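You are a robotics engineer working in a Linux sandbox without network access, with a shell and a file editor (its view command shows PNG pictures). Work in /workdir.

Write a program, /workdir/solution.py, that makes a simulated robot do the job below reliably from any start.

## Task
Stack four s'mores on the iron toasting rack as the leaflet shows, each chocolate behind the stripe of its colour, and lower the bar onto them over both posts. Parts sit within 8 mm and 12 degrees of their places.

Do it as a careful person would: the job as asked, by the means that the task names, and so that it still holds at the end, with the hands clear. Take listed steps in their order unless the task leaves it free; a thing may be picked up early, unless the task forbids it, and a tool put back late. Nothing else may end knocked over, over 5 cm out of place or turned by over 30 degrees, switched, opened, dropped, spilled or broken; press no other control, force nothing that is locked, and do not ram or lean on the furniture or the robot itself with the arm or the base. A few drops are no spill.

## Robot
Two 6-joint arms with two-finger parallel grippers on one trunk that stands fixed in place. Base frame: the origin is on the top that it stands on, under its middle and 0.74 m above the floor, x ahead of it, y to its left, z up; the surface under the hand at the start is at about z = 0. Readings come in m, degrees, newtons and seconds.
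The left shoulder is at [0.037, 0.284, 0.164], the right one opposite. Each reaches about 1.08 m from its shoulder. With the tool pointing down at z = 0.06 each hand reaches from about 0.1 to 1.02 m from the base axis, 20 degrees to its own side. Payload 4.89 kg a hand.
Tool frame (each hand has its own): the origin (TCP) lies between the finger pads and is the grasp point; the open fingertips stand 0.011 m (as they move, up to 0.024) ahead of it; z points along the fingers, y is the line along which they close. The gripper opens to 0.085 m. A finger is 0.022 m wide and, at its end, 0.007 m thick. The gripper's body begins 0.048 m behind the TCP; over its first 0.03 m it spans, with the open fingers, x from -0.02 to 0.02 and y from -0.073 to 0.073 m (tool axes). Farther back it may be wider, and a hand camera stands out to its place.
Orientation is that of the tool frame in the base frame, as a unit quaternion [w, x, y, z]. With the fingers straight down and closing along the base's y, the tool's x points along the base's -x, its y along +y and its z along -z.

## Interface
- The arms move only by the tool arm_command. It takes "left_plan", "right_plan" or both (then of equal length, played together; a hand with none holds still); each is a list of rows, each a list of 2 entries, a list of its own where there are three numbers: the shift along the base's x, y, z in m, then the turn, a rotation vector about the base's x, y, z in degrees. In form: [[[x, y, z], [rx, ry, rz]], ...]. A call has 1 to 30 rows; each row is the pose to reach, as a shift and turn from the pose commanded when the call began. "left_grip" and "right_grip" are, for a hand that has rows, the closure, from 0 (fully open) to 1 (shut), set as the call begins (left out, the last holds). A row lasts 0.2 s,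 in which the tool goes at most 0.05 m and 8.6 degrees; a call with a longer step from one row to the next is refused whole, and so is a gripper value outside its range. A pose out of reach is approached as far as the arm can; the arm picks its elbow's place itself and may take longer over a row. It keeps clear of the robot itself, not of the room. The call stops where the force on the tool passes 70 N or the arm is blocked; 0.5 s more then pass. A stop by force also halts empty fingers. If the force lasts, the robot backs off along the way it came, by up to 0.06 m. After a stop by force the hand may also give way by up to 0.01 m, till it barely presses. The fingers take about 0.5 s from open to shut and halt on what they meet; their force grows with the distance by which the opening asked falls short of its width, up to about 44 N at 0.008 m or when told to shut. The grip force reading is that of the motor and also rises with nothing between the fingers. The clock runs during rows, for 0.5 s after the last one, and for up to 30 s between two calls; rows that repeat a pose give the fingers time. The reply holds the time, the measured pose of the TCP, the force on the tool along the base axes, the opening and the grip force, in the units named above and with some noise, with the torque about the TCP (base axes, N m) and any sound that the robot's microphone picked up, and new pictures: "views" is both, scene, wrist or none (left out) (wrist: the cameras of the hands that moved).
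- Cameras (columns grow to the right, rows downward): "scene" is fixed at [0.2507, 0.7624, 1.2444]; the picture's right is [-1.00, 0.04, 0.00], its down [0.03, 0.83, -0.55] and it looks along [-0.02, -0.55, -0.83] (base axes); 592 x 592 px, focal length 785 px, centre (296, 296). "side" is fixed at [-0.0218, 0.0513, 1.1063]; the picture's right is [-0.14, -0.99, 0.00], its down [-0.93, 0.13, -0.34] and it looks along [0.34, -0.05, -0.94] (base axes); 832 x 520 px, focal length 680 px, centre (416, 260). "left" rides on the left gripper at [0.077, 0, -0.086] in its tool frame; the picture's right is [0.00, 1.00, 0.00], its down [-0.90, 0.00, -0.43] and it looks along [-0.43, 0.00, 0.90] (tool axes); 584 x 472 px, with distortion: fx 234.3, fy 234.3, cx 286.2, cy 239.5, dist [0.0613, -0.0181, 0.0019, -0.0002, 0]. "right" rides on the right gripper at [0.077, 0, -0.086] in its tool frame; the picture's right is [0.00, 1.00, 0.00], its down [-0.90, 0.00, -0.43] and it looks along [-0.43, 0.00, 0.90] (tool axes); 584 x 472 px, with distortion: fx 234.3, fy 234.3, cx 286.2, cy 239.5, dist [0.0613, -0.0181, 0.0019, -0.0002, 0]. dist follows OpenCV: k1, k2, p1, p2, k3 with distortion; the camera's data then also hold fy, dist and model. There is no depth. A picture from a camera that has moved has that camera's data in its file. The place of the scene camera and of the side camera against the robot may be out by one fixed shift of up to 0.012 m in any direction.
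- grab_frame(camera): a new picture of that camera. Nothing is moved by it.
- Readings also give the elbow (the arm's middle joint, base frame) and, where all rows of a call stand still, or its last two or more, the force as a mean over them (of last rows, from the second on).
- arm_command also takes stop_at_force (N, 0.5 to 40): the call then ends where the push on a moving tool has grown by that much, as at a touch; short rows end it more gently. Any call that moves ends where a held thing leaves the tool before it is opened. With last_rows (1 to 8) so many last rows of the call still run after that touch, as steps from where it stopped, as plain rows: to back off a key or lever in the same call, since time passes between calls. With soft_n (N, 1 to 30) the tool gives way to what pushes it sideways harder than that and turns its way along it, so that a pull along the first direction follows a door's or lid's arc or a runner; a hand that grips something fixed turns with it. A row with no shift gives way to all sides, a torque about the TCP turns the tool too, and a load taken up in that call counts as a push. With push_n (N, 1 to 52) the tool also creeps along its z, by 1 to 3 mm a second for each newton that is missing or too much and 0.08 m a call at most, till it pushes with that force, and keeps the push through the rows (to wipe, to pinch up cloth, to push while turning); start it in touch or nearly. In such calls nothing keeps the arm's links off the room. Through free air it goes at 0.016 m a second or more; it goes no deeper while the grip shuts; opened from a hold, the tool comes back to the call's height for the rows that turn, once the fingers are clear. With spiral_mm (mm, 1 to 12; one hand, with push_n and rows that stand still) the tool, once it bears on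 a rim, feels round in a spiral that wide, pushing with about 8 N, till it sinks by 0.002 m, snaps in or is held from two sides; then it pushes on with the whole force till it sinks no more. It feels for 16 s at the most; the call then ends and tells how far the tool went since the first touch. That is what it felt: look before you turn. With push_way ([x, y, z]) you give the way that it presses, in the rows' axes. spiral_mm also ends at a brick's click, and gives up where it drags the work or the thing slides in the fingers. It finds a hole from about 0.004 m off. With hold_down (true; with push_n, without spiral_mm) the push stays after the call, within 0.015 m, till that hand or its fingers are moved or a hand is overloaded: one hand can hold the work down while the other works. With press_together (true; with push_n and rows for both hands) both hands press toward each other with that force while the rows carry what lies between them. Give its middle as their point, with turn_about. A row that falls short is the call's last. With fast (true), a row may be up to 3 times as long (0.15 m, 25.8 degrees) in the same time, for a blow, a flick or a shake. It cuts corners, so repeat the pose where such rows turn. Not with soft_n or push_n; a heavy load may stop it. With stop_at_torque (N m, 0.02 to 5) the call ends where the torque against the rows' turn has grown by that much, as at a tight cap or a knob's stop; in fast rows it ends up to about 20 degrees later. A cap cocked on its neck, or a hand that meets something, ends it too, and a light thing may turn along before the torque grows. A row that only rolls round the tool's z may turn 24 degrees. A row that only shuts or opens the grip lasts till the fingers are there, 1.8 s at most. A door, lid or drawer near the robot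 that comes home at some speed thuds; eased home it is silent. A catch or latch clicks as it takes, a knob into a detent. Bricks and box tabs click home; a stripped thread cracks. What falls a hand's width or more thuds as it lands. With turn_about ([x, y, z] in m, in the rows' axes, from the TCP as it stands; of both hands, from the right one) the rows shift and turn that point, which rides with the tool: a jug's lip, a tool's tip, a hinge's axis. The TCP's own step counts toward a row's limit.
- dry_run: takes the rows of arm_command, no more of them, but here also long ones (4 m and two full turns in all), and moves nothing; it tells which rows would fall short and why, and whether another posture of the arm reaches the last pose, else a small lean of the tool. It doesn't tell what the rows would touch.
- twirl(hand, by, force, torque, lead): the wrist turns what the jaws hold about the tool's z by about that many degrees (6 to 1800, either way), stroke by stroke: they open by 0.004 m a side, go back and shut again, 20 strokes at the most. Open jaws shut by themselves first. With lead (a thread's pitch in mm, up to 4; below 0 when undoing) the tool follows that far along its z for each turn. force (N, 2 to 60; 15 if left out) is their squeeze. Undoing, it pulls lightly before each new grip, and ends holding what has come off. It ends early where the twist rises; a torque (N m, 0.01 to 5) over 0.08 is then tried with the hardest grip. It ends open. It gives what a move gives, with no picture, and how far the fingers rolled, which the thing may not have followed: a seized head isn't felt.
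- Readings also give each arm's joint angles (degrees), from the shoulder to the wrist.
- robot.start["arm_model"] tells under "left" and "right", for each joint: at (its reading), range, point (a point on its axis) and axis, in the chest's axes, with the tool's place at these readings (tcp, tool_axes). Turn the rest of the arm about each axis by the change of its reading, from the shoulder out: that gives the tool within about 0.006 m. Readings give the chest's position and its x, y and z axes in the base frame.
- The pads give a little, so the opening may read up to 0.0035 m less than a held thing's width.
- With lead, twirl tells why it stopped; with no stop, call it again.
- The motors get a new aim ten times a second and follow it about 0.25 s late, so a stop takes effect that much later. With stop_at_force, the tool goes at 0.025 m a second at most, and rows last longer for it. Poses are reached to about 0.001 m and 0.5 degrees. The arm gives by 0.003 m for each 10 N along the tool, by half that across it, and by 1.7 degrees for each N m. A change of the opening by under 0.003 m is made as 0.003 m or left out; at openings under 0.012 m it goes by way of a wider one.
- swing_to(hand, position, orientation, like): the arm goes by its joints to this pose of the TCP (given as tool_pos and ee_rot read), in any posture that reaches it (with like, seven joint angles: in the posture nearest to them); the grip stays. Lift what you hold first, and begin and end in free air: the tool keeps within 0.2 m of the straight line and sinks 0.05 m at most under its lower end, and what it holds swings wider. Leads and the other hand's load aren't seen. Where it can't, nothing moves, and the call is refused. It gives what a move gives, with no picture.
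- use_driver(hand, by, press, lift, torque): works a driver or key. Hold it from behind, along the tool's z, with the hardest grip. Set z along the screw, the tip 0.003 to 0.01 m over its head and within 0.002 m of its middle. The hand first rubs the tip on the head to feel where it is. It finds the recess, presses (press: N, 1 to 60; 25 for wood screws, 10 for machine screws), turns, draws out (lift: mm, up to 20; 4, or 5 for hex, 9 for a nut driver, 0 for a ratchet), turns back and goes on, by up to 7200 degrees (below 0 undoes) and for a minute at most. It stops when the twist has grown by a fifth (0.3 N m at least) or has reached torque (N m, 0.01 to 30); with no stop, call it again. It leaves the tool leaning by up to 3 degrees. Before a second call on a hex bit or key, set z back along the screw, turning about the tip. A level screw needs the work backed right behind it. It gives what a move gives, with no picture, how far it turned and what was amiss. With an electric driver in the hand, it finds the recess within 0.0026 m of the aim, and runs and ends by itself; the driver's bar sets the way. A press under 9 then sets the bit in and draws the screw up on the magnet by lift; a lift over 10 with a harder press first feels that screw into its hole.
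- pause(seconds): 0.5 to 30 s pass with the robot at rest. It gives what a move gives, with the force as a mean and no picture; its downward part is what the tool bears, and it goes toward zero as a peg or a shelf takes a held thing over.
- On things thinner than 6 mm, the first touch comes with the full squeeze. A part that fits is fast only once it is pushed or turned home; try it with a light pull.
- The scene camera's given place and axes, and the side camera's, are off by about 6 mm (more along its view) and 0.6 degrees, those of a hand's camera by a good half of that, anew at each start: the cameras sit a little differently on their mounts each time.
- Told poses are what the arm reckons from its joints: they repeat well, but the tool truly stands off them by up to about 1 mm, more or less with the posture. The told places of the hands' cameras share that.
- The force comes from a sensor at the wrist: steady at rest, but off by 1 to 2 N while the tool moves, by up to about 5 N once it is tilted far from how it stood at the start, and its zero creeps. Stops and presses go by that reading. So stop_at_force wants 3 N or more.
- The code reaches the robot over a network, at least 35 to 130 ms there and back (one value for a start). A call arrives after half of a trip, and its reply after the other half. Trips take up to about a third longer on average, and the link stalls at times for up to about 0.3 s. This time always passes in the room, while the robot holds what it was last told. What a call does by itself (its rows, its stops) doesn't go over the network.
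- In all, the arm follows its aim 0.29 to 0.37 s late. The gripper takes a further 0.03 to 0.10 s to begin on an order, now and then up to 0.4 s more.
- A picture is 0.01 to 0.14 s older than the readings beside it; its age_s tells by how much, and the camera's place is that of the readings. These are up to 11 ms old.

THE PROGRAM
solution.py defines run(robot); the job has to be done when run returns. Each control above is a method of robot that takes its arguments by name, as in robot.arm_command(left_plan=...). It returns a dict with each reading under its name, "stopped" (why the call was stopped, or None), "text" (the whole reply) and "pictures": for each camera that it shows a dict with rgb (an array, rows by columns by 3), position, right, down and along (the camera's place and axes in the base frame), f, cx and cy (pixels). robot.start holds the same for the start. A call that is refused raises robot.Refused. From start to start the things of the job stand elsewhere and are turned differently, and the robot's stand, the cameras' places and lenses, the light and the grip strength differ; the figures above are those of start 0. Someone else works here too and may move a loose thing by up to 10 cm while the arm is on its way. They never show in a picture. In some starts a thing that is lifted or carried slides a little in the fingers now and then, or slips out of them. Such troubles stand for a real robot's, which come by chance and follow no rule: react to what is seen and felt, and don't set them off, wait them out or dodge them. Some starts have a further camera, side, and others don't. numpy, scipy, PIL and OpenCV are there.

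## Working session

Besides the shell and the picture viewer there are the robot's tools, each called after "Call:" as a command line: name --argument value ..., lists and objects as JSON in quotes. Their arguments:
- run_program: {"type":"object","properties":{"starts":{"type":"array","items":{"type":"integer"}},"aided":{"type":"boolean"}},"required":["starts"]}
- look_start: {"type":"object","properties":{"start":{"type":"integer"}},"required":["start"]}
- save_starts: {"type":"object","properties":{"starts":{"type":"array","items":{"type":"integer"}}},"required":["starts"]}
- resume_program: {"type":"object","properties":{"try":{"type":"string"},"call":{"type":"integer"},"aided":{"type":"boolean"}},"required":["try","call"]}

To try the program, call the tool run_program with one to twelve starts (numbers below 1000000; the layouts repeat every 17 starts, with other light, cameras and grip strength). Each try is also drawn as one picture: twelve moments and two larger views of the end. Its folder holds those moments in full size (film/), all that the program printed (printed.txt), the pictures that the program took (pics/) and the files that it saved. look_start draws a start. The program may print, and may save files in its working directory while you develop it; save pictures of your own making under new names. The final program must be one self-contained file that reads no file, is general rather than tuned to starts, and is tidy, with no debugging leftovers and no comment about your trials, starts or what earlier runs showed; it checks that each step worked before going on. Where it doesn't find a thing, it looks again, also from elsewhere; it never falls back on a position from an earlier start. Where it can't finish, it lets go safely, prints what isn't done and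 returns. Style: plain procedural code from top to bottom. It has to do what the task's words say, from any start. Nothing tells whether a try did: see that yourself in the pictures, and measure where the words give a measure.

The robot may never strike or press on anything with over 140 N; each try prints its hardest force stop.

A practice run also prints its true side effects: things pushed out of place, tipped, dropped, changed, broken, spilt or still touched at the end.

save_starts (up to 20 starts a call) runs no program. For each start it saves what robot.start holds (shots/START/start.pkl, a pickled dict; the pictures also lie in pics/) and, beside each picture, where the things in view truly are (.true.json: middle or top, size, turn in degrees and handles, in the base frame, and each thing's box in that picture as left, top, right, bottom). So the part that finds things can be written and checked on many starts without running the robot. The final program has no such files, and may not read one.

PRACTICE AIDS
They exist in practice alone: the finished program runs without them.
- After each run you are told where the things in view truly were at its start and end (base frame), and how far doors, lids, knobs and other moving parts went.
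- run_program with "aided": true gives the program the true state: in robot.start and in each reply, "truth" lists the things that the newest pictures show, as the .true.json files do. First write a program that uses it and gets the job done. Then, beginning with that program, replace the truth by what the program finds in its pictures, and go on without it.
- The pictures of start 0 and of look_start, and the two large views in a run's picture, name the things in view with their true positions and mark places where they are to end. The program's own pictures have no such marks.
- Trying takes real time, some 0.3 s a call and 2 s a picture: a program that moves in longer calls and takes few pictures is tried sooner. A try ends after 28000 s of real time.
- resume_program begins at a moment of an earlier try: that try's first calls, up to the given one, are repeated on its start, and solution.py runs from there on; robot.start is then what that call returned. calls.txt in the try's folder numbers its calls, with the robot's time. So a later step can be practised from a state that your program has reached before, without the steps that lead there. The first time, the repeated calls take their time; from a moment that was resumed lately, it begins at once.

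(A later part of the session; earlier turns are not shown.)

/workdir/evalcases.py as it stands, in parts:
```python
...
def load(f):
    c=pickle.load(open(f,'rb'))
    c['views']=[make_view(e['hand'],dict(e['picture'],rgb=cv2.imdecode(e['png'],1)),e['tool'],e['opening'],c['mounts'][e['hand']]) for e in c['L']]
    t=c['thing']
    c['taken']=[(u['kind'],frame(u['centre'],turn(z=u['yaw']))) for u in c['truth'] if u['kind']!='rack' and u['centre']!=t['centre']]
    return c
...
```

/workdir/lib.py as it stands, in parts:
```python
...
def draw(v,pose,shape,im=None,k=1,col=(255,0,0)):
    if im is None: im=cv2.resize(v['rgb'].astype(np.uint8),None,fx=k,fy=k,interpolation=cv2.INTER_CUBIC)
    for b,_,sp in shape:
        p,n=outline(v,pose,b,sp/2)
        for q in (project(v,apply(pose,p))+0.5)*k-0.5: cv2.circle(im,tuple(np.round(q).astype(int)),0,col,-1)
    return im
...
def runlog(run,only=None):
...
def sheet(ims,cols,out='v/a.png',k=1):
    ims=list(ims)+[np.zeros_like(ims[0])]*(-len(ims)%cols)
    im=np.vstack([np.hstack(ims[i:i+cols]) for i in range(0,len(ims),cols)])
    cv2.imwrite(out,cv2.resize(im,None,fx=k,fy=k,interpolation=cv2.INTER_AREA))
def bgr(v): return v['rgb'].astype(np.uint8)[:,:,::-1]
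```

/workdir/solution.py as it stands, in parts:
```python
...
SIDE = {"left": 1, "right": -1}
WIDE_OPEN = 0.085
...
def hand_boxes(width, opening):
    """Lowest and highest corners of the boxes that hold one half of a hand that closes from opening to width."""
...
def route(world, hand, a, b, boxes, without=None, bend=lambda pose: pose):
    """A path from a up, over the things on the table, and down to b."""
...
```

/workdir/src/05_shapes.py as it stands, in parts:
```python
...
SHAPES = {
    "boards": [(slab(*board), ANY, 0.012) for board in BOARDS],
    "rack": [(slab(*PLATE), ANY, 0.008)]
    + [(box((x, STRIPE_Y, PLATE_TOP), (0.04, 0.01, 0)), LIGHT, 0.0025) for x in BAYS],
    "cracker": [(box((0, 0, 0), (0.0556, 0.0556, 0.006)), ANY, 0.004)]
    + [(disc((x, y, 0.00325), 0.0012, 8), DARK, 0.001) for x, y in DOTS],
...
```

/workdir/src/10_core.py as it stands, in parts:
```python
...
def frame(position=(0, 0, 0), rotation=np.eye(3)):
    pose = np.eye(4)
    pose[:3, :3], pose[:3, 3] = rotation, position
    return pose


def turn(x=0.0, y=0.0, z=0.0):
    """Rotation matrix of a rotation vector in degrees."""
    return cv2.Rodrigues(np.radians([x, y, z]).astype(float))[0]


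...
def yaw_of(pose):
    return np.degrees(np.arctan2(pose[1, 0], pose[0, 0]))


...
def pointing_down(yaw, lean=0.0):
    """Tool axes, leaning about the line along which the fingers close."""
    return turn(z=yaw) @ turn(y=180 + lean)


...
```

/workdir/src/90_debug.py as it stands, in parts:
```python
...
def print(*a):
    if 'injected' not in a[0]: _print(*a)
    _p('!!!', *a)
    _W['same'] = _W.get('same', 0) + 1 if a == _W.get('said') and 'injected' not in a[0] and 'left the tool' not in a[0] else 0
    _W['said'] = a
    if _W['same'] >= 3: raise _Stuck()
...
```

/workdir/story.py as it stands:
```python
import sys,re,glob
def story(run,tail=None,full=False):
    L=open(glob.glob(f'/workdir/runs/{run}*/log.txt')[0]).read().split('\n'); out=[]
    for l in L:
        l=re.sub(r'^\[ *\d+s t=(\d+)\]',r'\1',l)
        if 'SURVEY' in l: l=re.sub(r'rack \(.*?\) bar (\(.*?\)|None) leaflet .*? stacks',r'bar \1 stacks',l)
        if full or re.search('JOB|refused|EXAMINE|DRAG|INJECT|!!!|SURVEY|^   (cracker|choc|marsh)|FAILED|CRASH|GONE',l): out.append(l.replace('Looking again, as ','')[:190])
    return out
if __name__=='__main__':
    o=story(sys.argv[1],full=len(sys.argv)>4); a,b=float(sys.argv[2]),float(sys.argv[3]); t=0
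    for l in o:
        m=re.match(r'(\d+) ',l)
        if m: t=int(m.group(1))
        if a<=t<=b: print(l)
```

View /workdir/v/a.png

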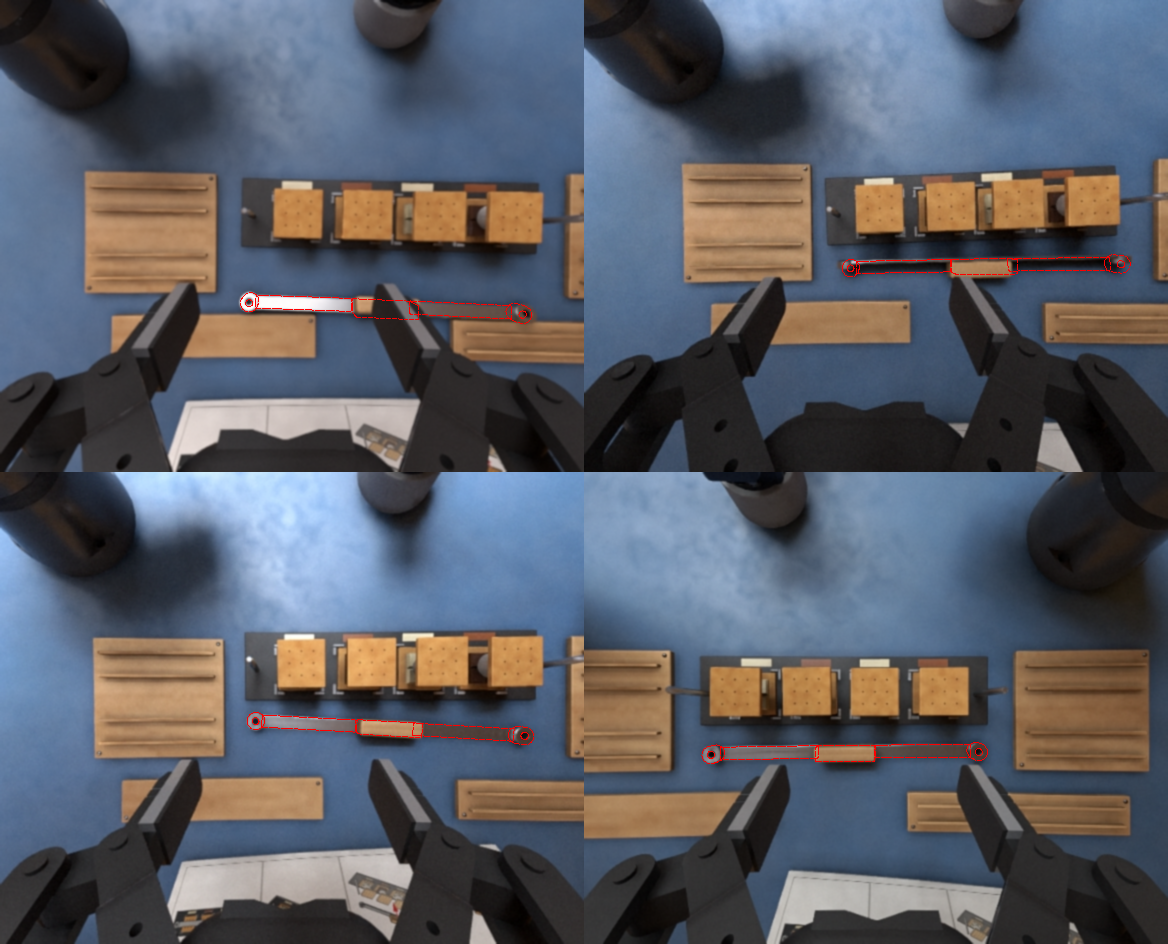

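```bash
cd /workdir && python3 story.py 024_start149 2200 3900 f | grep -v "still \|^   [cm]" | cut -c1-170 | grep -B7 -A2 "force on the tool" | head -50; echo; python3 story.py 024_start153 0 9999 f | grep -v "still \|^   [cm]" | cut -c1-170 | grep -B5 -A6 "fell short" | head -30;  python3 story.py 024_start148 1795 1830 f | cut -c1-170
```

```text
2230 !!! the arm was stopped in row 26 (left hand): the force on the tool passed its limit at 70 N (the readings are from after the stop); the commanded pose is now the m
2313 EXAMINE cracker [225.5 116.4  18.3] views 282 285 None 
2367 EXAMINE cracker [ 207.4 -171.3   20. ] views 285 288 None 
2422 EXAMINE cracker [207.4 -93.6  20. ] views 288 291 None 
2477 EXAMINE cracker [ 209.  -101.5   20. ] views 291 294 None 
2513 !!! the arm was stopped in row 25 (left hand): the force on the tool passed its limit at 70 N (the readings are from after the stop); the commanded pose is now the m
2596 EXAMINE cracker [225.8 115.7  18.3] views 302 305 None 
2650 EXAMINE cracker [ 207.5 -171.4   20. ] views 305 308 None 
--
2878   see 322 [-0.2 -0.5  0. ] yaw -1.4 like 0.72  TRUTH-est [-0.2  0.4  0.1] yaw 1.6 tilt 61
2886   lowered: left 0.4  off [-0.6 -0.4  0.4] F [0.5, 0.3, 1.7] T [0.05, 0.0, 0.01]
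2886   see 323 [0.1 0.2 0. ] yaw -0.3 like 0.86  TRUTH-est [-0.3  0.3  0.1] yaw 1.9 tilt 61
2888   gripped 53.5 0.056 6.5 F [0.3, 0.4, 2.1]
2888   carry rows 31 hover 40 top 125
2896   in hand NONE 324 like 0.27  TRUTH-est [-0.9 -0.6 -2.3] yaw 0.7 tilt 6
2896 !!! the cracker has slid in the fingers.
2909   lowered: left 1.8 stopped in row 25 (left hand): the force on the tool changed off [ 0.2 -0.7  1.8] F [0.7, 0.4, 2.8] T [-0.02, -0.01, 0.02]
2997 EXAMINE cracker [225.3 115.8  18.3] views 333 336 None 
3042 EXAMINE cracker [  34.5 -240.8   20. ] views 336 337 None 
--
3347   see 361 [-0.3  0.5  0. ] yaw 0.0 like 0.87  TRUTH-est [ -6.5 161.9   0.3] yaw 32.4 tilt 0
3347   see 361 [-0.2  0.3  0. ] yaw 0.0 like 0.88  TRUTH-est [ -6.5 161.9   0.2] yaw 30.1 tilt 0
3353   lowered: left -0.2  off [-0.6  0.1 -0.2] F [1.1, -0.3, 0.5] T [0.07, 0.15, 0.01]
3353   see 362 [-0.7  0.1  0. ] yaw 0.0 like 0.77  TRUTH-est [ -5.8 161.8   0.2] yaw 30.1 tilt 0
3355   gripped 29.0 0.0296 1.5 F [0.9, 0.2, 0.2]
3355   carry rows 29 hover 14 top 100
3361 !!! the arm was stopped in row 28 (right hand): the held thing left the tool; the commanded pose is now the measured one.
3371   lowered: left 1.3 stopped in row 25 (right hand): the force on the tool change off [0.2 0.4 1.3] F [0.6, -0.9, 2.2] T [0.15, 0.09, 0.0]
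3457 EXAMINE cracker [225.6 116.   18.3] views 371 374 None 
3512 EXAMINE cracker [216.2 -95.7  20. ] views 374 377 None 

1701   lowered: left 0.9  off [-0.3 -0.1  0.9] F [-1.2, 0.3, 0.6] T [-0.04, -0.17, 0.02]
1704   see FAILED 224 [ 3.3 -3.   0. ] like 0.45  TRUTH-est [-1.3 -1.5  4.5] yaw -8.9 tilt 35
1704 !!! the marshmallow is not where it was.
1782 EXAMINE cracker [295.3 -46.   13.6] views 233 236 (295.4,-45.7,14.9 yaw 0.5 tilt 27)  TRUTH-est [-0.4 -0.3  0.1] yaw -0.5 tilt 154
1837 EXAMINE marshmallow [249.3 -39.8  15. ] views 236 239 None 
1859 !!! the right arm fell short.
1862 !!! The hands are not clear yet, as the right arm fell short.
1863 !!! the arm was stopped in row 4 (left hand): the arm was blocked (arm near the other arm); the commanded pose is now the measured one.
1866 !!! The hands are not clear yet, as the right arm fell short.
1868 !!! the left arm fell short.
1946 EXAMINE marshmallow [257.7 -48.2  38.9] views 248 251 (257.8,-48.1,39.2 yaw 10.8 tilt 37)  TRUTH-est [ 0.2  0.1 -0.2] yaw -19.8 tilt 35
1946 SURVEY to view 251 bar (335.1,-9.0,0.0 yaw 86.1 tilt 0) stacks [3, 2, 2, 4] loose 5 missing [0, 0, 0] 
1946 JOB right marshmallow (257.8,-48.1,39.2 yaw -2.1 tilt 37) -> bay 2 (258.9,-47.1,34.5 yaw 179.9 tilt 0) lean 22 hold [ 6.8  0.  16.9]
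1972   soft 29.3
1972   see 251 [-0.3 -0.4  0. ] yaw -0.1 like 0.98  TRUTH-est [ 0.5  0.4 -0.2] yaw -6.8 tilt 35
1972   see 251 [-0.2 -0.   0. ] yaw 0.8 like 0.98  TRUTH-est [ 0.5  0.1 -0.3] yaw -10.3 tilt 35
1798 JOB left bar (395.5,-5.2,0.0 yaw 88.7 tilt 0) -> bay None (276.9,-1.4,56.0 yaw 89.3 tilt 0) lean 0 hold [-0.   0.  29.6]
1808   rack [-0.6 -0.6  0. ] -0.36 like 0.88
1811   eyes 259 [0.8 2.6 0.8 1.6] like 0.60 0.55
1823   see 260 [0. 0. 0.] yaw 0.0 like 0.57 
1827   lowered: left 18.7 stopped in row 15 (left hand): the force on the tool changed off [ 0.2  0.  18.7] F [0.6, -0.1, 0.2] T [0.02, 0.08, 0.05]
1827 !!! the fingers met something beside the bar.
```

```bash
cd /workdir && python3 story.py 024_start149 2190 2235 f | cut -c1-170; grep -n "" runs/024_start149/calls.txt | awk -F'[ :]+' '{print}' | grep -n "222[0-9]\|2230" | cut -c1-260 | head; head -3 runs/024_start149/calls.txt | cut -c1-200; cat > /tmp/a.py <<'EOF'
from lib import *
V,w=runlog('024_start149',lambda i,e:2150<e['t']<2240)
S=[v for v in V if v]; print([(v['id'],v['hand'],round(v['t']),v['tool'][:3,3]*1e3) for v in S])
V2,w=runlog('024_start148',lambda i,e:i in (259,260))
ims=[bgr(S[0]),bgr(S[2])]+[draw(V2[i],V2[260]['notes'][0][2],SHAPES['bar'])[:,:,::-1] for i in (259,260)]
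sheet(ims,2)
EOF
python3 - < /tmp/a.py
```

```text
2194 EXAMINE cracker [ 209.  -101.7   20. ] views 271 274 None 
2194 EXAMINE marshmallow [ 46.6 -45.4  15.6] views 243 274 (46.5,-45.4,15.6 yaw 93.2 tilt 90)  TRUTH-est [ 0.5 -0.6  0.4] yaw 0.8 tilt 90
2230 !!! the arm was stopped in row 26 (left hand): the force on the tool passed its limit at 70 N (the readings are from after the stop); the commanded pose is now the m
739:739:739 2229.8 s arm_command
1 3.4 s arm_command
2 3.5 s grab_frame
3 3.6 s grab_frame
[(271, 'right', 2174, array([191.5, -85. , 132. ])), (272, 'right', 2180, array([ 192.2, -118.9,  133.2])), (273, 'right', 2186, array([ 226. , -118. ,  132.1]))]
```

View /workdir/v/a.png

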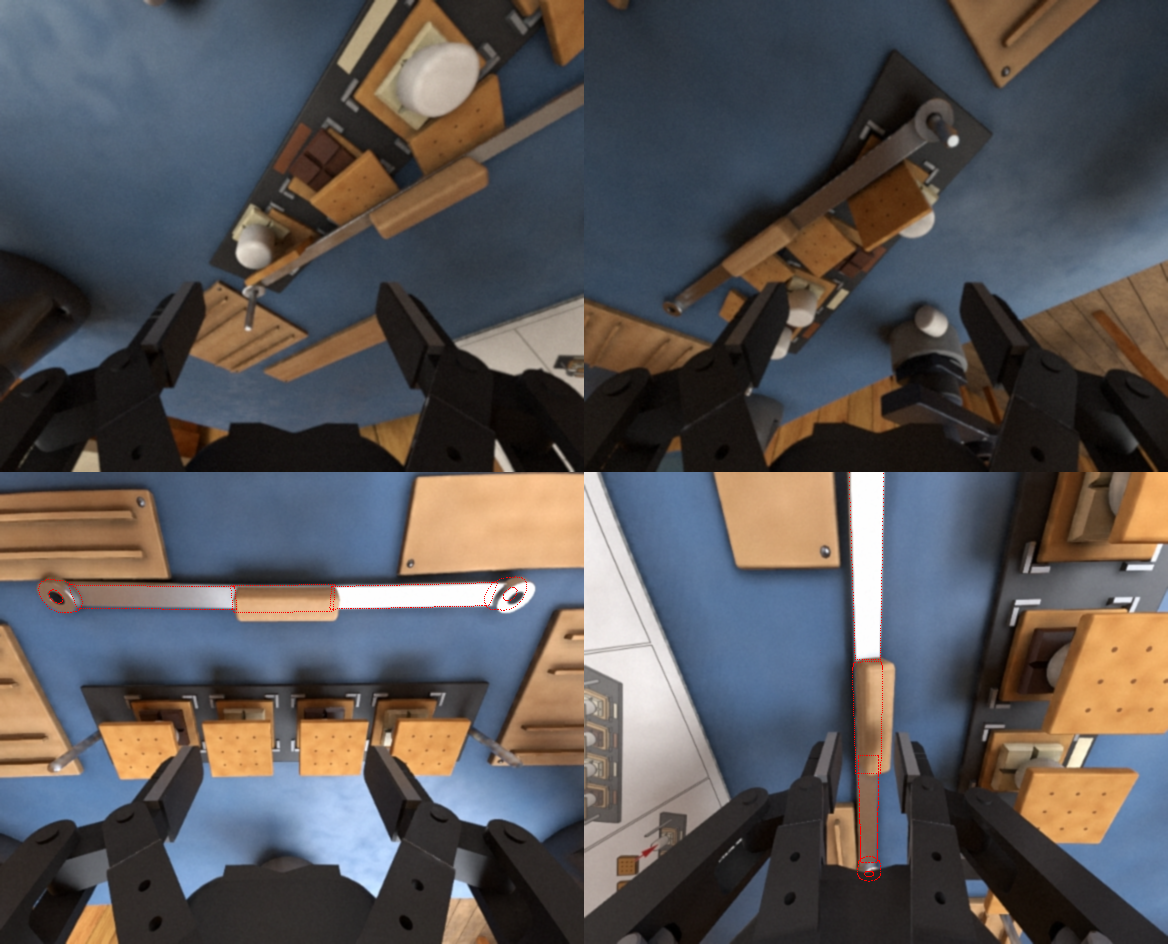

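```bash
cd /workdir && sed -n '728,746p' runs/024_start149/calls.txt | tr '\n' ';'; echo; ls runs/024_start149/film; grep -n "t=22[0-9][0-9]\]\|t=251[0-9]\]" runs/024_start149/log.txt | cut -c1-200; cat > /tmp/a.py <<'EOF'
from lib import *
L,w=pickle.load(open('runs/024_start149/log.pkl','rb'))
print([(i,e['hand'],round(e['t']),e['tool'][:3,3]*1e3) for i,e in enumerate(L) if 272<=i<=277 or 292<=i<=296])
print(w['leaflet'][:3,3],yaw_of(w['leaflet']),w['bar']['pose'],w['surveys'])
w['refused']=[]
for sv in (10,11,12):
  dx,dy=0.015*turn(z=137*sv)[:2,0]
  for hand,y in zip(SIDE,(0.56,-0.02)):
    a=frame((0.36,0.5*SIDE[hand],0.55),pointing_down(0)); b=frame((0.33+dx,y+dy,0.24),pointing_down(0,25))
    p=route(w,hand,a,b,hand_boxes(0.03,WIDE_OPEN)); print(hand,len(p),[q[:3,3]*1e3 for q in p[::5]])
EOF
python3 - < /tmp/a.py
```

```text
728 2131.2 s grab_frame;729 2137.7 s arm_command;730 2139.0 s arm_command;731 2174.5 s arm_command;732 2174.5 s grab_frame;733 2180.4 s arm_command;734 2180.4 s grab_frame;735 2186.1 s arm_command;736 2186.1 s grab_frame;737 2192.5 s arm_command;738 2193.8 s arm_command;739 2229.8 s arm_command;740 2236.2 s arm_command;741 2241.2 s arm_command;742 2241.2 s grab_frame;743 2241.3 s grab_frame;744 2245.2 s arm_command;745 2245.2 s grab_frame;746 2245.3 s grab_frame;
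00_0s.png
01_66s.png
02_151s.png
03_338s.png
04_538s.png
05_830s.png
06_1147s.png
07_1412s.png
08_1791s.png
09_2513s.png
10_3129s.png
11_3888s.png
335:[3115s t=2230] !!! Looking again, as the arm was stopped in row 26 (left hand): the force on the tool passed its limit at 70 N (the readings are from after the stop); the commanded pose is now the
336:[3140s t=2252]   still chocolate (227.8,-130.0,16.0 yaw -77.6 tilt 0) views 3 q 0.29 of 0.42 GONE
341:[3501s t=2513] !!! Looking again, as the arm was stopped in row 25 (left hand): the force on the tool passed its limit at 70 N (the readings are from after the stop); the commanded pose is now the
[(272, 'right', 2180, array([ 192.2, -118.9,  133.2])), (273, 'right', 2186, array([ 226. , -118. ,  132.1])), (274, 'left', 2241, array([452.4, 427.6, 250.4])), (275, 'right', 2241, array([ 452.5, -141.9,  249.6])), (276, 'left', 2245, array([453. , 157.8, 250.2])), (277, 'right', 2245, array([ 452.8, -412.4,  250.4])), (292, 'right', 2464, array([ 191.1, -118.8,  132.4])), (293, 'right', 2469, array([ 226.8, -118.5,  132. ])), (294, 'left', 2524, array([425. , 423.5, 250.2])), (295, 'right', 2524, array([ 425.1, -147.6,  250. ])), (296, 'left', 2528, array([425.9, 152.9, 249.9]))]
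[0.54 0.08 0.  ] 0.28293988196954595 [[ 0.16 -0.99  0.    0.26]
 [ 0.99  0.16  0.   -0.01]
 [ 0.    0.    1.    0.  ]
 [ 0.    0.    0.    1.  ]] 20
left 13 [array([360., 500., 550.]), array([350.02, 520.75, 414.38]), array([336.02, 544.56, 249.69])]
right 22 [array([ 360., -500.,  550.]), array([ 404.12, -423.81,  486.18]), array([ 429.05, -287.2 ,  395.  ]), array([ 396.21, -135.72,  303.82]), array([335.13, -34.1 , 240.  ])]
left 13 [array([360., 500., 550.]), array([351.76, 532.86, 414.38]), array([336.9 , 571.58, 249.69])]
right 23 [array([ 360., -500.,  550.]), array([ 406.75, -426.53,  489.72]), array([ 437.64, -292.1 ,  403.61]), array([ 412.66, -139.48,  317.5 ]), array([341.49, -13.15, 244.31])]
left 13 [array([360., 500., 550.]), array([342.15, 525.31, 414.38]), array([317.81, 552.43, 249.69])]
right 23 [array([ 360., -500.,  550.]), array([ 401.44, -425.69,  489.72]), array([ 424.74, -294.32,  403.61]), array([ 394.33, -149.47,  317.5 ]), array([321.88, -32.46, 244.31])]
```

```bash
cd /workdir; ls; wc -l src/*; cat build.sh
```

```text
J.pkl
S.pkl
__pycache__
base.txt
build.sh
c1.pkl
c2.pkl
cal.pkl
cases
dev.py
ed.py
evalcases.py
exp
kin.py
lib.py
mkcases.py
mont.py
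o1.txt
o2.txt
pics
reach.pkl
runs
shots
solution.py
src
src_bak1
src_bak2
src_bak3
src_bak4
start0
story.py
t.py
t2.py
v
w43.pkl
w47.pkl
   19 src/00_head.py
   63 src/05_shapes.py
  191 src/10_core.py
  321 src/20_search.py
  270 src/30_arms.py
  201 src/40_survey.py
  412 src/50_stack.py
  121 src/60_bar.py
   60 src/70_run.py
  120 src/90_debug.py
 1778 total
#!/bin/sh
cd /workdir
if [ "$1" = final ]; then cat src/[0-8]*.py > solution.py; else cat src/*.py > solution.py; fi
python3 -m py_compile solution.py && wc -l solution.py
```

```bash
cd /workdir; cat src/00_head.py src/05_shapes.py src/10_core.py
```

```text
"""Stacks four s'mores on the toasting rack and lowers the bar onto them.

The hand cameras survey the table, and the outlines of the things are fitted to the edges in the pictures. Each
part is looked at before it is gripped, in the hand above its place, and once it has been set down. Whenever a
check fails, the hand lets go safely and the table is surveyed anew.
"""
from functools import partial
from itertools import islice, product

import cv2
import numpy as np
from scipy import fft, ndimage
from scipy.optimize import least_squares, linear_sum_assignment
from scipy.spatial.transform import Rotation


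class Trouble(Exception):
    """A step did not go as it should."""

# ---------------------------------------------------------------- the things (sizes in m)

def box(centre, size):
    return np.array(list(product((-0.5, 0.5), repeat=3))) * size + centre


def slab(x, y, length, width, top):
    return box((x, y, top / 2), (length, width, top))


def disc(centre, radius, count=12):
    angles = np.arange(count) * 2 * np.pi / count
    return np.column_stack([np.cos(angles), np.sin(angles), 0 * angles]) * radius + centre


def lattice(centre, size, spacing=0.007):
    return np.array(list(product(*(np.linspace(-s / 2, s / 2, int(np.ceil(s / spacing)) + 1) for s in size)))) + centre


def barrel(x, profile, count=24):
    return np.vstack([disc((x, 0, z), radius, count) for radius, z in profile])


PLATE_TOP, BOARD_TOP, RAIL_TOP, POST_TOP = 0.006, 0.008, 0.015, 0.075
BAYS = (-0.12, -0.04, 0.04, 0.12)
POSTS = (-0.178, 0.178)
STRIPE_Y = -0.043
WIDTH = {"cracker": 0.056, "chocolate": 0.04, "marshmallow": 0.032, "bar": 0.018}
HEIGHT = {"cracker": 0.0065, "chocolate": 0.007, "marshmallow": 0.03}
LAYERS = ("cracker", "chocolate", "marshmallow", "cracker")
HANDLE_TOP, EYE_TOP = 0.024, 0.01
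STACK_TOP = PLATE_TOP + sum(HEIGHT[kind] for kind in LAYERS)
DOTS = list(product((-0.014, 0, 0.014), repeat=2))

# Slabs as x, y, length, width and top. The boards that the food lies on are screwed to the table as a group.
PLATE = (0, -0.005, 0.39, 0.094, PLATE_TOP)
BOARDS = [(0, -0.316, 0.16, 0.17, BOARD_TOP), (0, 0.316, 0.16, 0.17, BOARD_TOP),
          (0.138, -0.23, 0.056, 0.27, BOARD_TOP), (0.138, 0.23, 0.052, 0.29, BOARD_TOP)]
RAILS = ([(x, y, 0.005, 0.148, RAIL_TOP) for x, y in product((-0.058, -0.028, 0.03, 0.06), (-0.316, 0.316))]
         + [(x, 0.23, 0.005, 0.266, RAIL_TOP) for x in (0.127, 0.149)])
SLABS = {"rack": np.array([PLATE]), "boards": np.array(BOARDS + RAILS)}

# A shape is a list of convex bodies: corners, contrast of the inside, spacing of the points on the outline.
# The rack and the bar have their origin on their underside, the food in its middle.
LIGHT, DARK, ANY = (1 / 3,) * 3, (-1 / 3,) * 3, (0, 0, 0)
SHAPES = {
    "boards": [(slab(*board), ANY, 0.012) for board in BOARDS],
    "rack": [(slab(*PLATE), ANY, 0.008)]
    + [(box((x, STRIPE_Y, PLATE_TOP), (0.04, 0.01, 0)), LIGHT, 0.0025) for x in BAYS],
    "cracker": [(box((0, 0, 0), (0.0556, 0.0556, 0.006)), ANY, 0.004)]
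    + [(disc((x, y, 0.00325), 0.0012, 8), DARK, 0.001) for x, y in DOTS],
    "chocolate": [(np.vstack([box((0, 0, -0.0015), (0.04, 0.04, 0.004)), box((0, 0, 0.0035), (0.037, 0.037, 0))]),
                   ANY, 0.002)]
    + [(box((0, 0, 0.003), size), DARK, 0.003) for size in ((0.036, 0.003, 0), (0.003, 0.036, 0))],
    "marshmallow": [(barrel(0, [(0.0132, -0.0154), (0.0156, -0.0112), (0.0161, 0), (0.0156, 0.0112),
                                (0.0132, 0.0154)]), ANY, 0.002)],
    "bar": [(box((0, 0, 0.014), (0.077, 0.018, 0.02)), ANY, 0.003)]
    + [(box((x, 0, 0.002), (0.13, 0.0166, 0.004)), ANY, 0.003) for x in (-0.105, 0.105)]
    + [(barrel(x, [(0.0116, 0), (0.0116, EYE_TOP)]), ANY, 0.003) for x in POSTS]
    + [(disc((x, 0, EYE_TOP), 0.0048), ANY, 0.002) for x in POSTS],
    "eyes": [(disc((x, 0, EYE_TOP), 0.0048, 24), ANY, 0.0012) for x in POSTS],
    "leaflet": [(np.array([(0, -0.21, 0), (0, 0.21, 0), (0.137, -0.21, 0.265), (0.137, 0.21, 0.265)]), LIGHT, 0.008)],
}
# ---------------------------------------------------------------- poses

def frame(position=(0, 0, 0), rotation=np.eye(3)):
    pose = np.eye(4)
    pose[:3, :3], pose[:3, 3] = rotation, position
    return pose


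def turn(x=0.0, y=0.0, z=0.0):
    """Rotation matrix of a rotation vector in degrees."""
    return cv2.Rodrigues(np.radians([x, y, z]).astype(float))[0]


def turn_of(rotation):
    return Rotation.from_matrix(rotation).as_rotvec(degrees=True)


def yaw_of(pose):
    return np.degrees(np.arctan2(pose[1, 0], pose[0, 0]))


def tilt_of(pose):
    """Angle between a thing's own axis and the vertical, 0 to 90 degrees."""
    return np.degrees(np.arccos(min(1.0, abs(pose[2, 2]))))


def wrap(angle, period=360.0):
    return (angle + period / 2) % period - period / 2


def apply(pose, points):
    return np.asarray(points) @ pose[:3, :3].T + pose[:3, 3]


def shifted(pose, shift):
    return frame(pose[:3, 3] + shift, pose[:3, :3])


def gap(a, b):
    """Level distance between two poses."""
    return np.linalg.norm(a[:2, 3] - b[:2, 3])


def pointing_down(yaw, lean=0.0):
    """Tool axes, leaning about the line along which the fingers close."""
    return turn(z=yaw) @ turn(y=180 + lean)


def raised(pose, height):
    return shifted(pose, (0, 0, height))


def inverse(pose):
    return np.linalg.inv(pose)


def tip_depth(opening):
    """How far the fingertips stand ahead of the TCP."""
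    return np.interp(opening, [0.017, 0.034, 0.047, 0.0595, 0.0724, 0.0853],
                     [0.0242, 0.0231, 0.0215, 0.0191, 0.0155, 0.011])


# ---------------------------------------------------------------- pictures

def project(view, points):
    """Pixels of base-frame points; far outside the picture where they can't be seen."""
    local = (np.asarray(points) - view["pose"][:3, 3]) @ view["pose"][:3, :3]
    depth = np.maximum(local[..., 2], 1e-3)
    x, y = local[..., 0] / depth, local[..., 1] / depth
    k1, k2, p1, p2, k3 = view["dist"]
    r2 = np.minimum(x * x + y * y, 3.0)
    grow = 1 + r2 * (k1 + r2 * (k2 + r2 * k3))
    u = x * grow + 2 * p1 * x * y / (1 + (r2 >= 3) * (x * x + y * y)) + p2 * (r2 + 2 * np.minimum(x * x, 3))
    v = y * grow + 2 * p2 * x * y / (1 + (r2 >= 3) * (x * x + y * y)) + p1 * (r2 + 2 * np.minimum(y * y, 3))
    return np.clip(np.stack([u, v], -1) * view["focal"] + view["centre"], -5000, 5000)


def sample(image, pixels):
    pixels = np.asarray(pixels, np.float32)
    return cv2.remap(image, pixels[..., 0], pixels[..., 1], cv2.INTER_LINEAR)


def blot(view, mask, points, margin=3):
    """Clears the outline of a convex body from a mask."""
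    hull = cv2.convexHull(np.round(project(view, points)).astype(np.int32))
    cv2.fillConvexPoly(mask, hull, 0)
    if margin:
        cv2.polylines(mask, [hull], True, 0, 2 * margin)


def make_view(hand, picture, tool, opening, mount):
    """A hand camera's picture with its pose and a mask of what the gripper leaves free."""
    told = frame(picture["position"], np.column_stack([picture[k] for k in ("right", "down", "along")]))
    rgb = cv2.GaussianBlur(picture["rgb"].astype(np.float32), (0, 0), 0.7)
    view = {"hand": hand, "rgb": rgb, "told": told, "pose": told @ mount, "tool": tool, "dist": picture["dist"],
            "focal": np.array([picture["f"], picture["fy"]]), "centre": np.array([picture["cx"], picture["cy"]])}
    free = np.zeros(rgb.shape[:2], np.float32)
    free[2:-2, 2:-2] = 1
    half, tip = opening / 2, tip_depth(opening)
    for side in (-1, 1):
        pad = [(x, side * y, z) for x in (-0.011, 0.011) for y in (half, half + 0.008) for z in (tip, tip - 0.04)]
        links = [(x, side * y, z) for x in (-0.016, 0.016)
                 for y, z in ((half + 0.002, tip - 0.04), (half + 0.024, tip - 0.037), (0.07, -0.066),
                              (0.06, -0.08), (min(half, 0.012), -0.075))]
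        blot(view, free, apply(tool, pad), 2)
        blot(view, free, apply(tool, links), 4)
    blot(view, free, apply(tool, box((0, 0, -0.068), (0.04, 0.07, 0.03))), 4)
    view["free"] = free
    return view


def outline(view, pose, body, spacing):
    """Points on the silhouette of a convex body (in its own frame) and their outward normals in the picture."""
    pixels = project(view, apply(pose, body)).astype(np.float32)
    corners = cv2.convexHull(pixels, returnPoints=False)[:, 0]
    ahead = np.roll(corners, -1)
    run = np.concatenate([[0], np.cumsum(np.linalg.norm(body[ahead] - body[corners], axis=1))])
    count = max(8, int(run[-1] / spacing))
    along = (np.arange(count) + 0.5) * run[-1] / count
    side = np.minimum(np.searchsorted(run, along, "right") - 1, len(corners) - 1)
    share = ((along - run[side]) / (run[side + 1] - run[side] + 1e-9))[:, None]
    start, edge = body[corners[side]], body[ahead[side]] - body[corners[side]]
    points = start + share * edge
    tangent = project(view, apply(pose, points + 0.02 * edge)) - project(view, apply(pose, points))
    normals = tangent[:, ::-1] * (1, -1)
    return points, normals / (np.linalg.norm(normals, axis=1, keepdims=True) + 1e-9)


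def find_edges(view, pose, shape, reach):
    """Looks up to reach pixels to either side of a shape's outlines for the edges in the picture."""
    pieces = [outline(view, pose, body, spacing) for body, _, spacing in shape]
    points, normals = (np.vstack(part) for part in zip(*pieces))
    piece = np.repeat(np.arange(len(shape)), [len(p) for p, _ in pieces])
    inside = np.array([contrast for _, contrast, _ in shape], float)[piece]
    steps = np.arange(-reach - 1.5, reach + 1.6, 0.5)
    pixels = project(view, apply(pose, points))
    line = pixels[:, None] + steps[:, None] * normals[:, None]
    profile, free = sample(view["rgb"], line), sample(view["free"], line) > 0.99
    fall = (profile[:, :-4] - profile[:, 4:]) / (profile.mean(1, keepdims=True) + 10)
    strength = np.where(inside.any(1)[:, None], (fall * inside[:, None]).sum(2), np.sqrt((fall ** 2).mean(2)))
    middle = strength[:, 1:-1]
    peaks = (middle >= strength[:, :-2]) & (middle > strength[:, 2:]) & free[:, 3:-3] & (middle > 0)
    merit = peaks * np.sqrt(np.abs(middle)) * np.exp(-0.5 * (steps[3:-3] / reach) ** 2)
    rows, best = np.arange(len(points)), merit.argmax(1)
    before, peak, after = (strength[rows, best + k] for k in range(3))
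    offset = steps[3:-3][best] + 0.25 * (before - after) / np.minimum(before - 2 * peak + after, -1e-6)
    seen = free[:, len(steps) // 2]
    weight = seen * peaks[rows, best] * np.clip((peak - 0.02) / 0.08, 0, 1)
    return {"points": points, "normals": normals, "piece": piece, "seen": seen, "weight": weight,
            "offset": offset * (weight > 0), "pixels": pixels}


def match(edges, chosen=True):
    """Share of the visible outline that lies on an edge."""
    hit = edges["weight"] * np.exp(-0.5 * (edges["offset"] / 1.3) ** 2)
    return (hit * chosen).sum() / max((edges["seen"] * chosen).sum(), 1)


def fit(scenes, sigma, reaches, start=0.0):
    """Least-squares parameters that lay shapes on their edges; scenes(d) lists (view, pose, shape)."""
    sigma = np.asarray(sigma, float)
    d = np.zeros(len(sigma)) + start
    for reach in reaches:
        found = [find_edges(view, pose, shape, reach) for view, pose, shape in scenes(d)]

        def across(trial):
            return np.concatenate([((project(view, apply(pose, e["points"])) - e["pixels"]) * e["normals"]).sum(1)
                                   for (view, pose, _), e in zip(scenes(trial), found)])

        slope = np.column_stack([across(d + 0.01 * s) * 100 for s in np.diag(sigma)])
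        offset, weight = (np.concatenate([e[k] for e in found]) for k in ("offset", "weight"))
        step = np.zeros(len(d))
        for scale in np.geomspace(reach, max(0.6, reach / 5), 5):
            trust = weight / (1 + ((offset - slope @ step) / scale) ** 2) ** 2
            step = np.linalg.solve(slope.T @ (slope * trust[:, None]) + np.eye(len(d)),
                                   slope.T @ (offset * trust) - d / sigma)
        d = d + step * sigma
    return d


def nudged(pose, d):
    """A pose shifted along the base axes and turned about its own middle."""
    return frame(pose[:3, 3] + d[:3], turn(*d[3:6]) @ pose[:3, :3])


def fit_pose(views, pose, shape, sigma, reaches=(6, 4, 2, 2)):
    """Refines a pose; sigma tells how far it may be off in x, y, z and in the turns about them."""
    moving = np.flatnonzero(sigma)
    spread = np.eye(6)[:, moving]
    d = fit(lambda d: [(view, nudged(pose, spread @ d), shape) for view in views], np.array(sigma)[moving], reaches)
    return nudged(pose, spread @ d)
```

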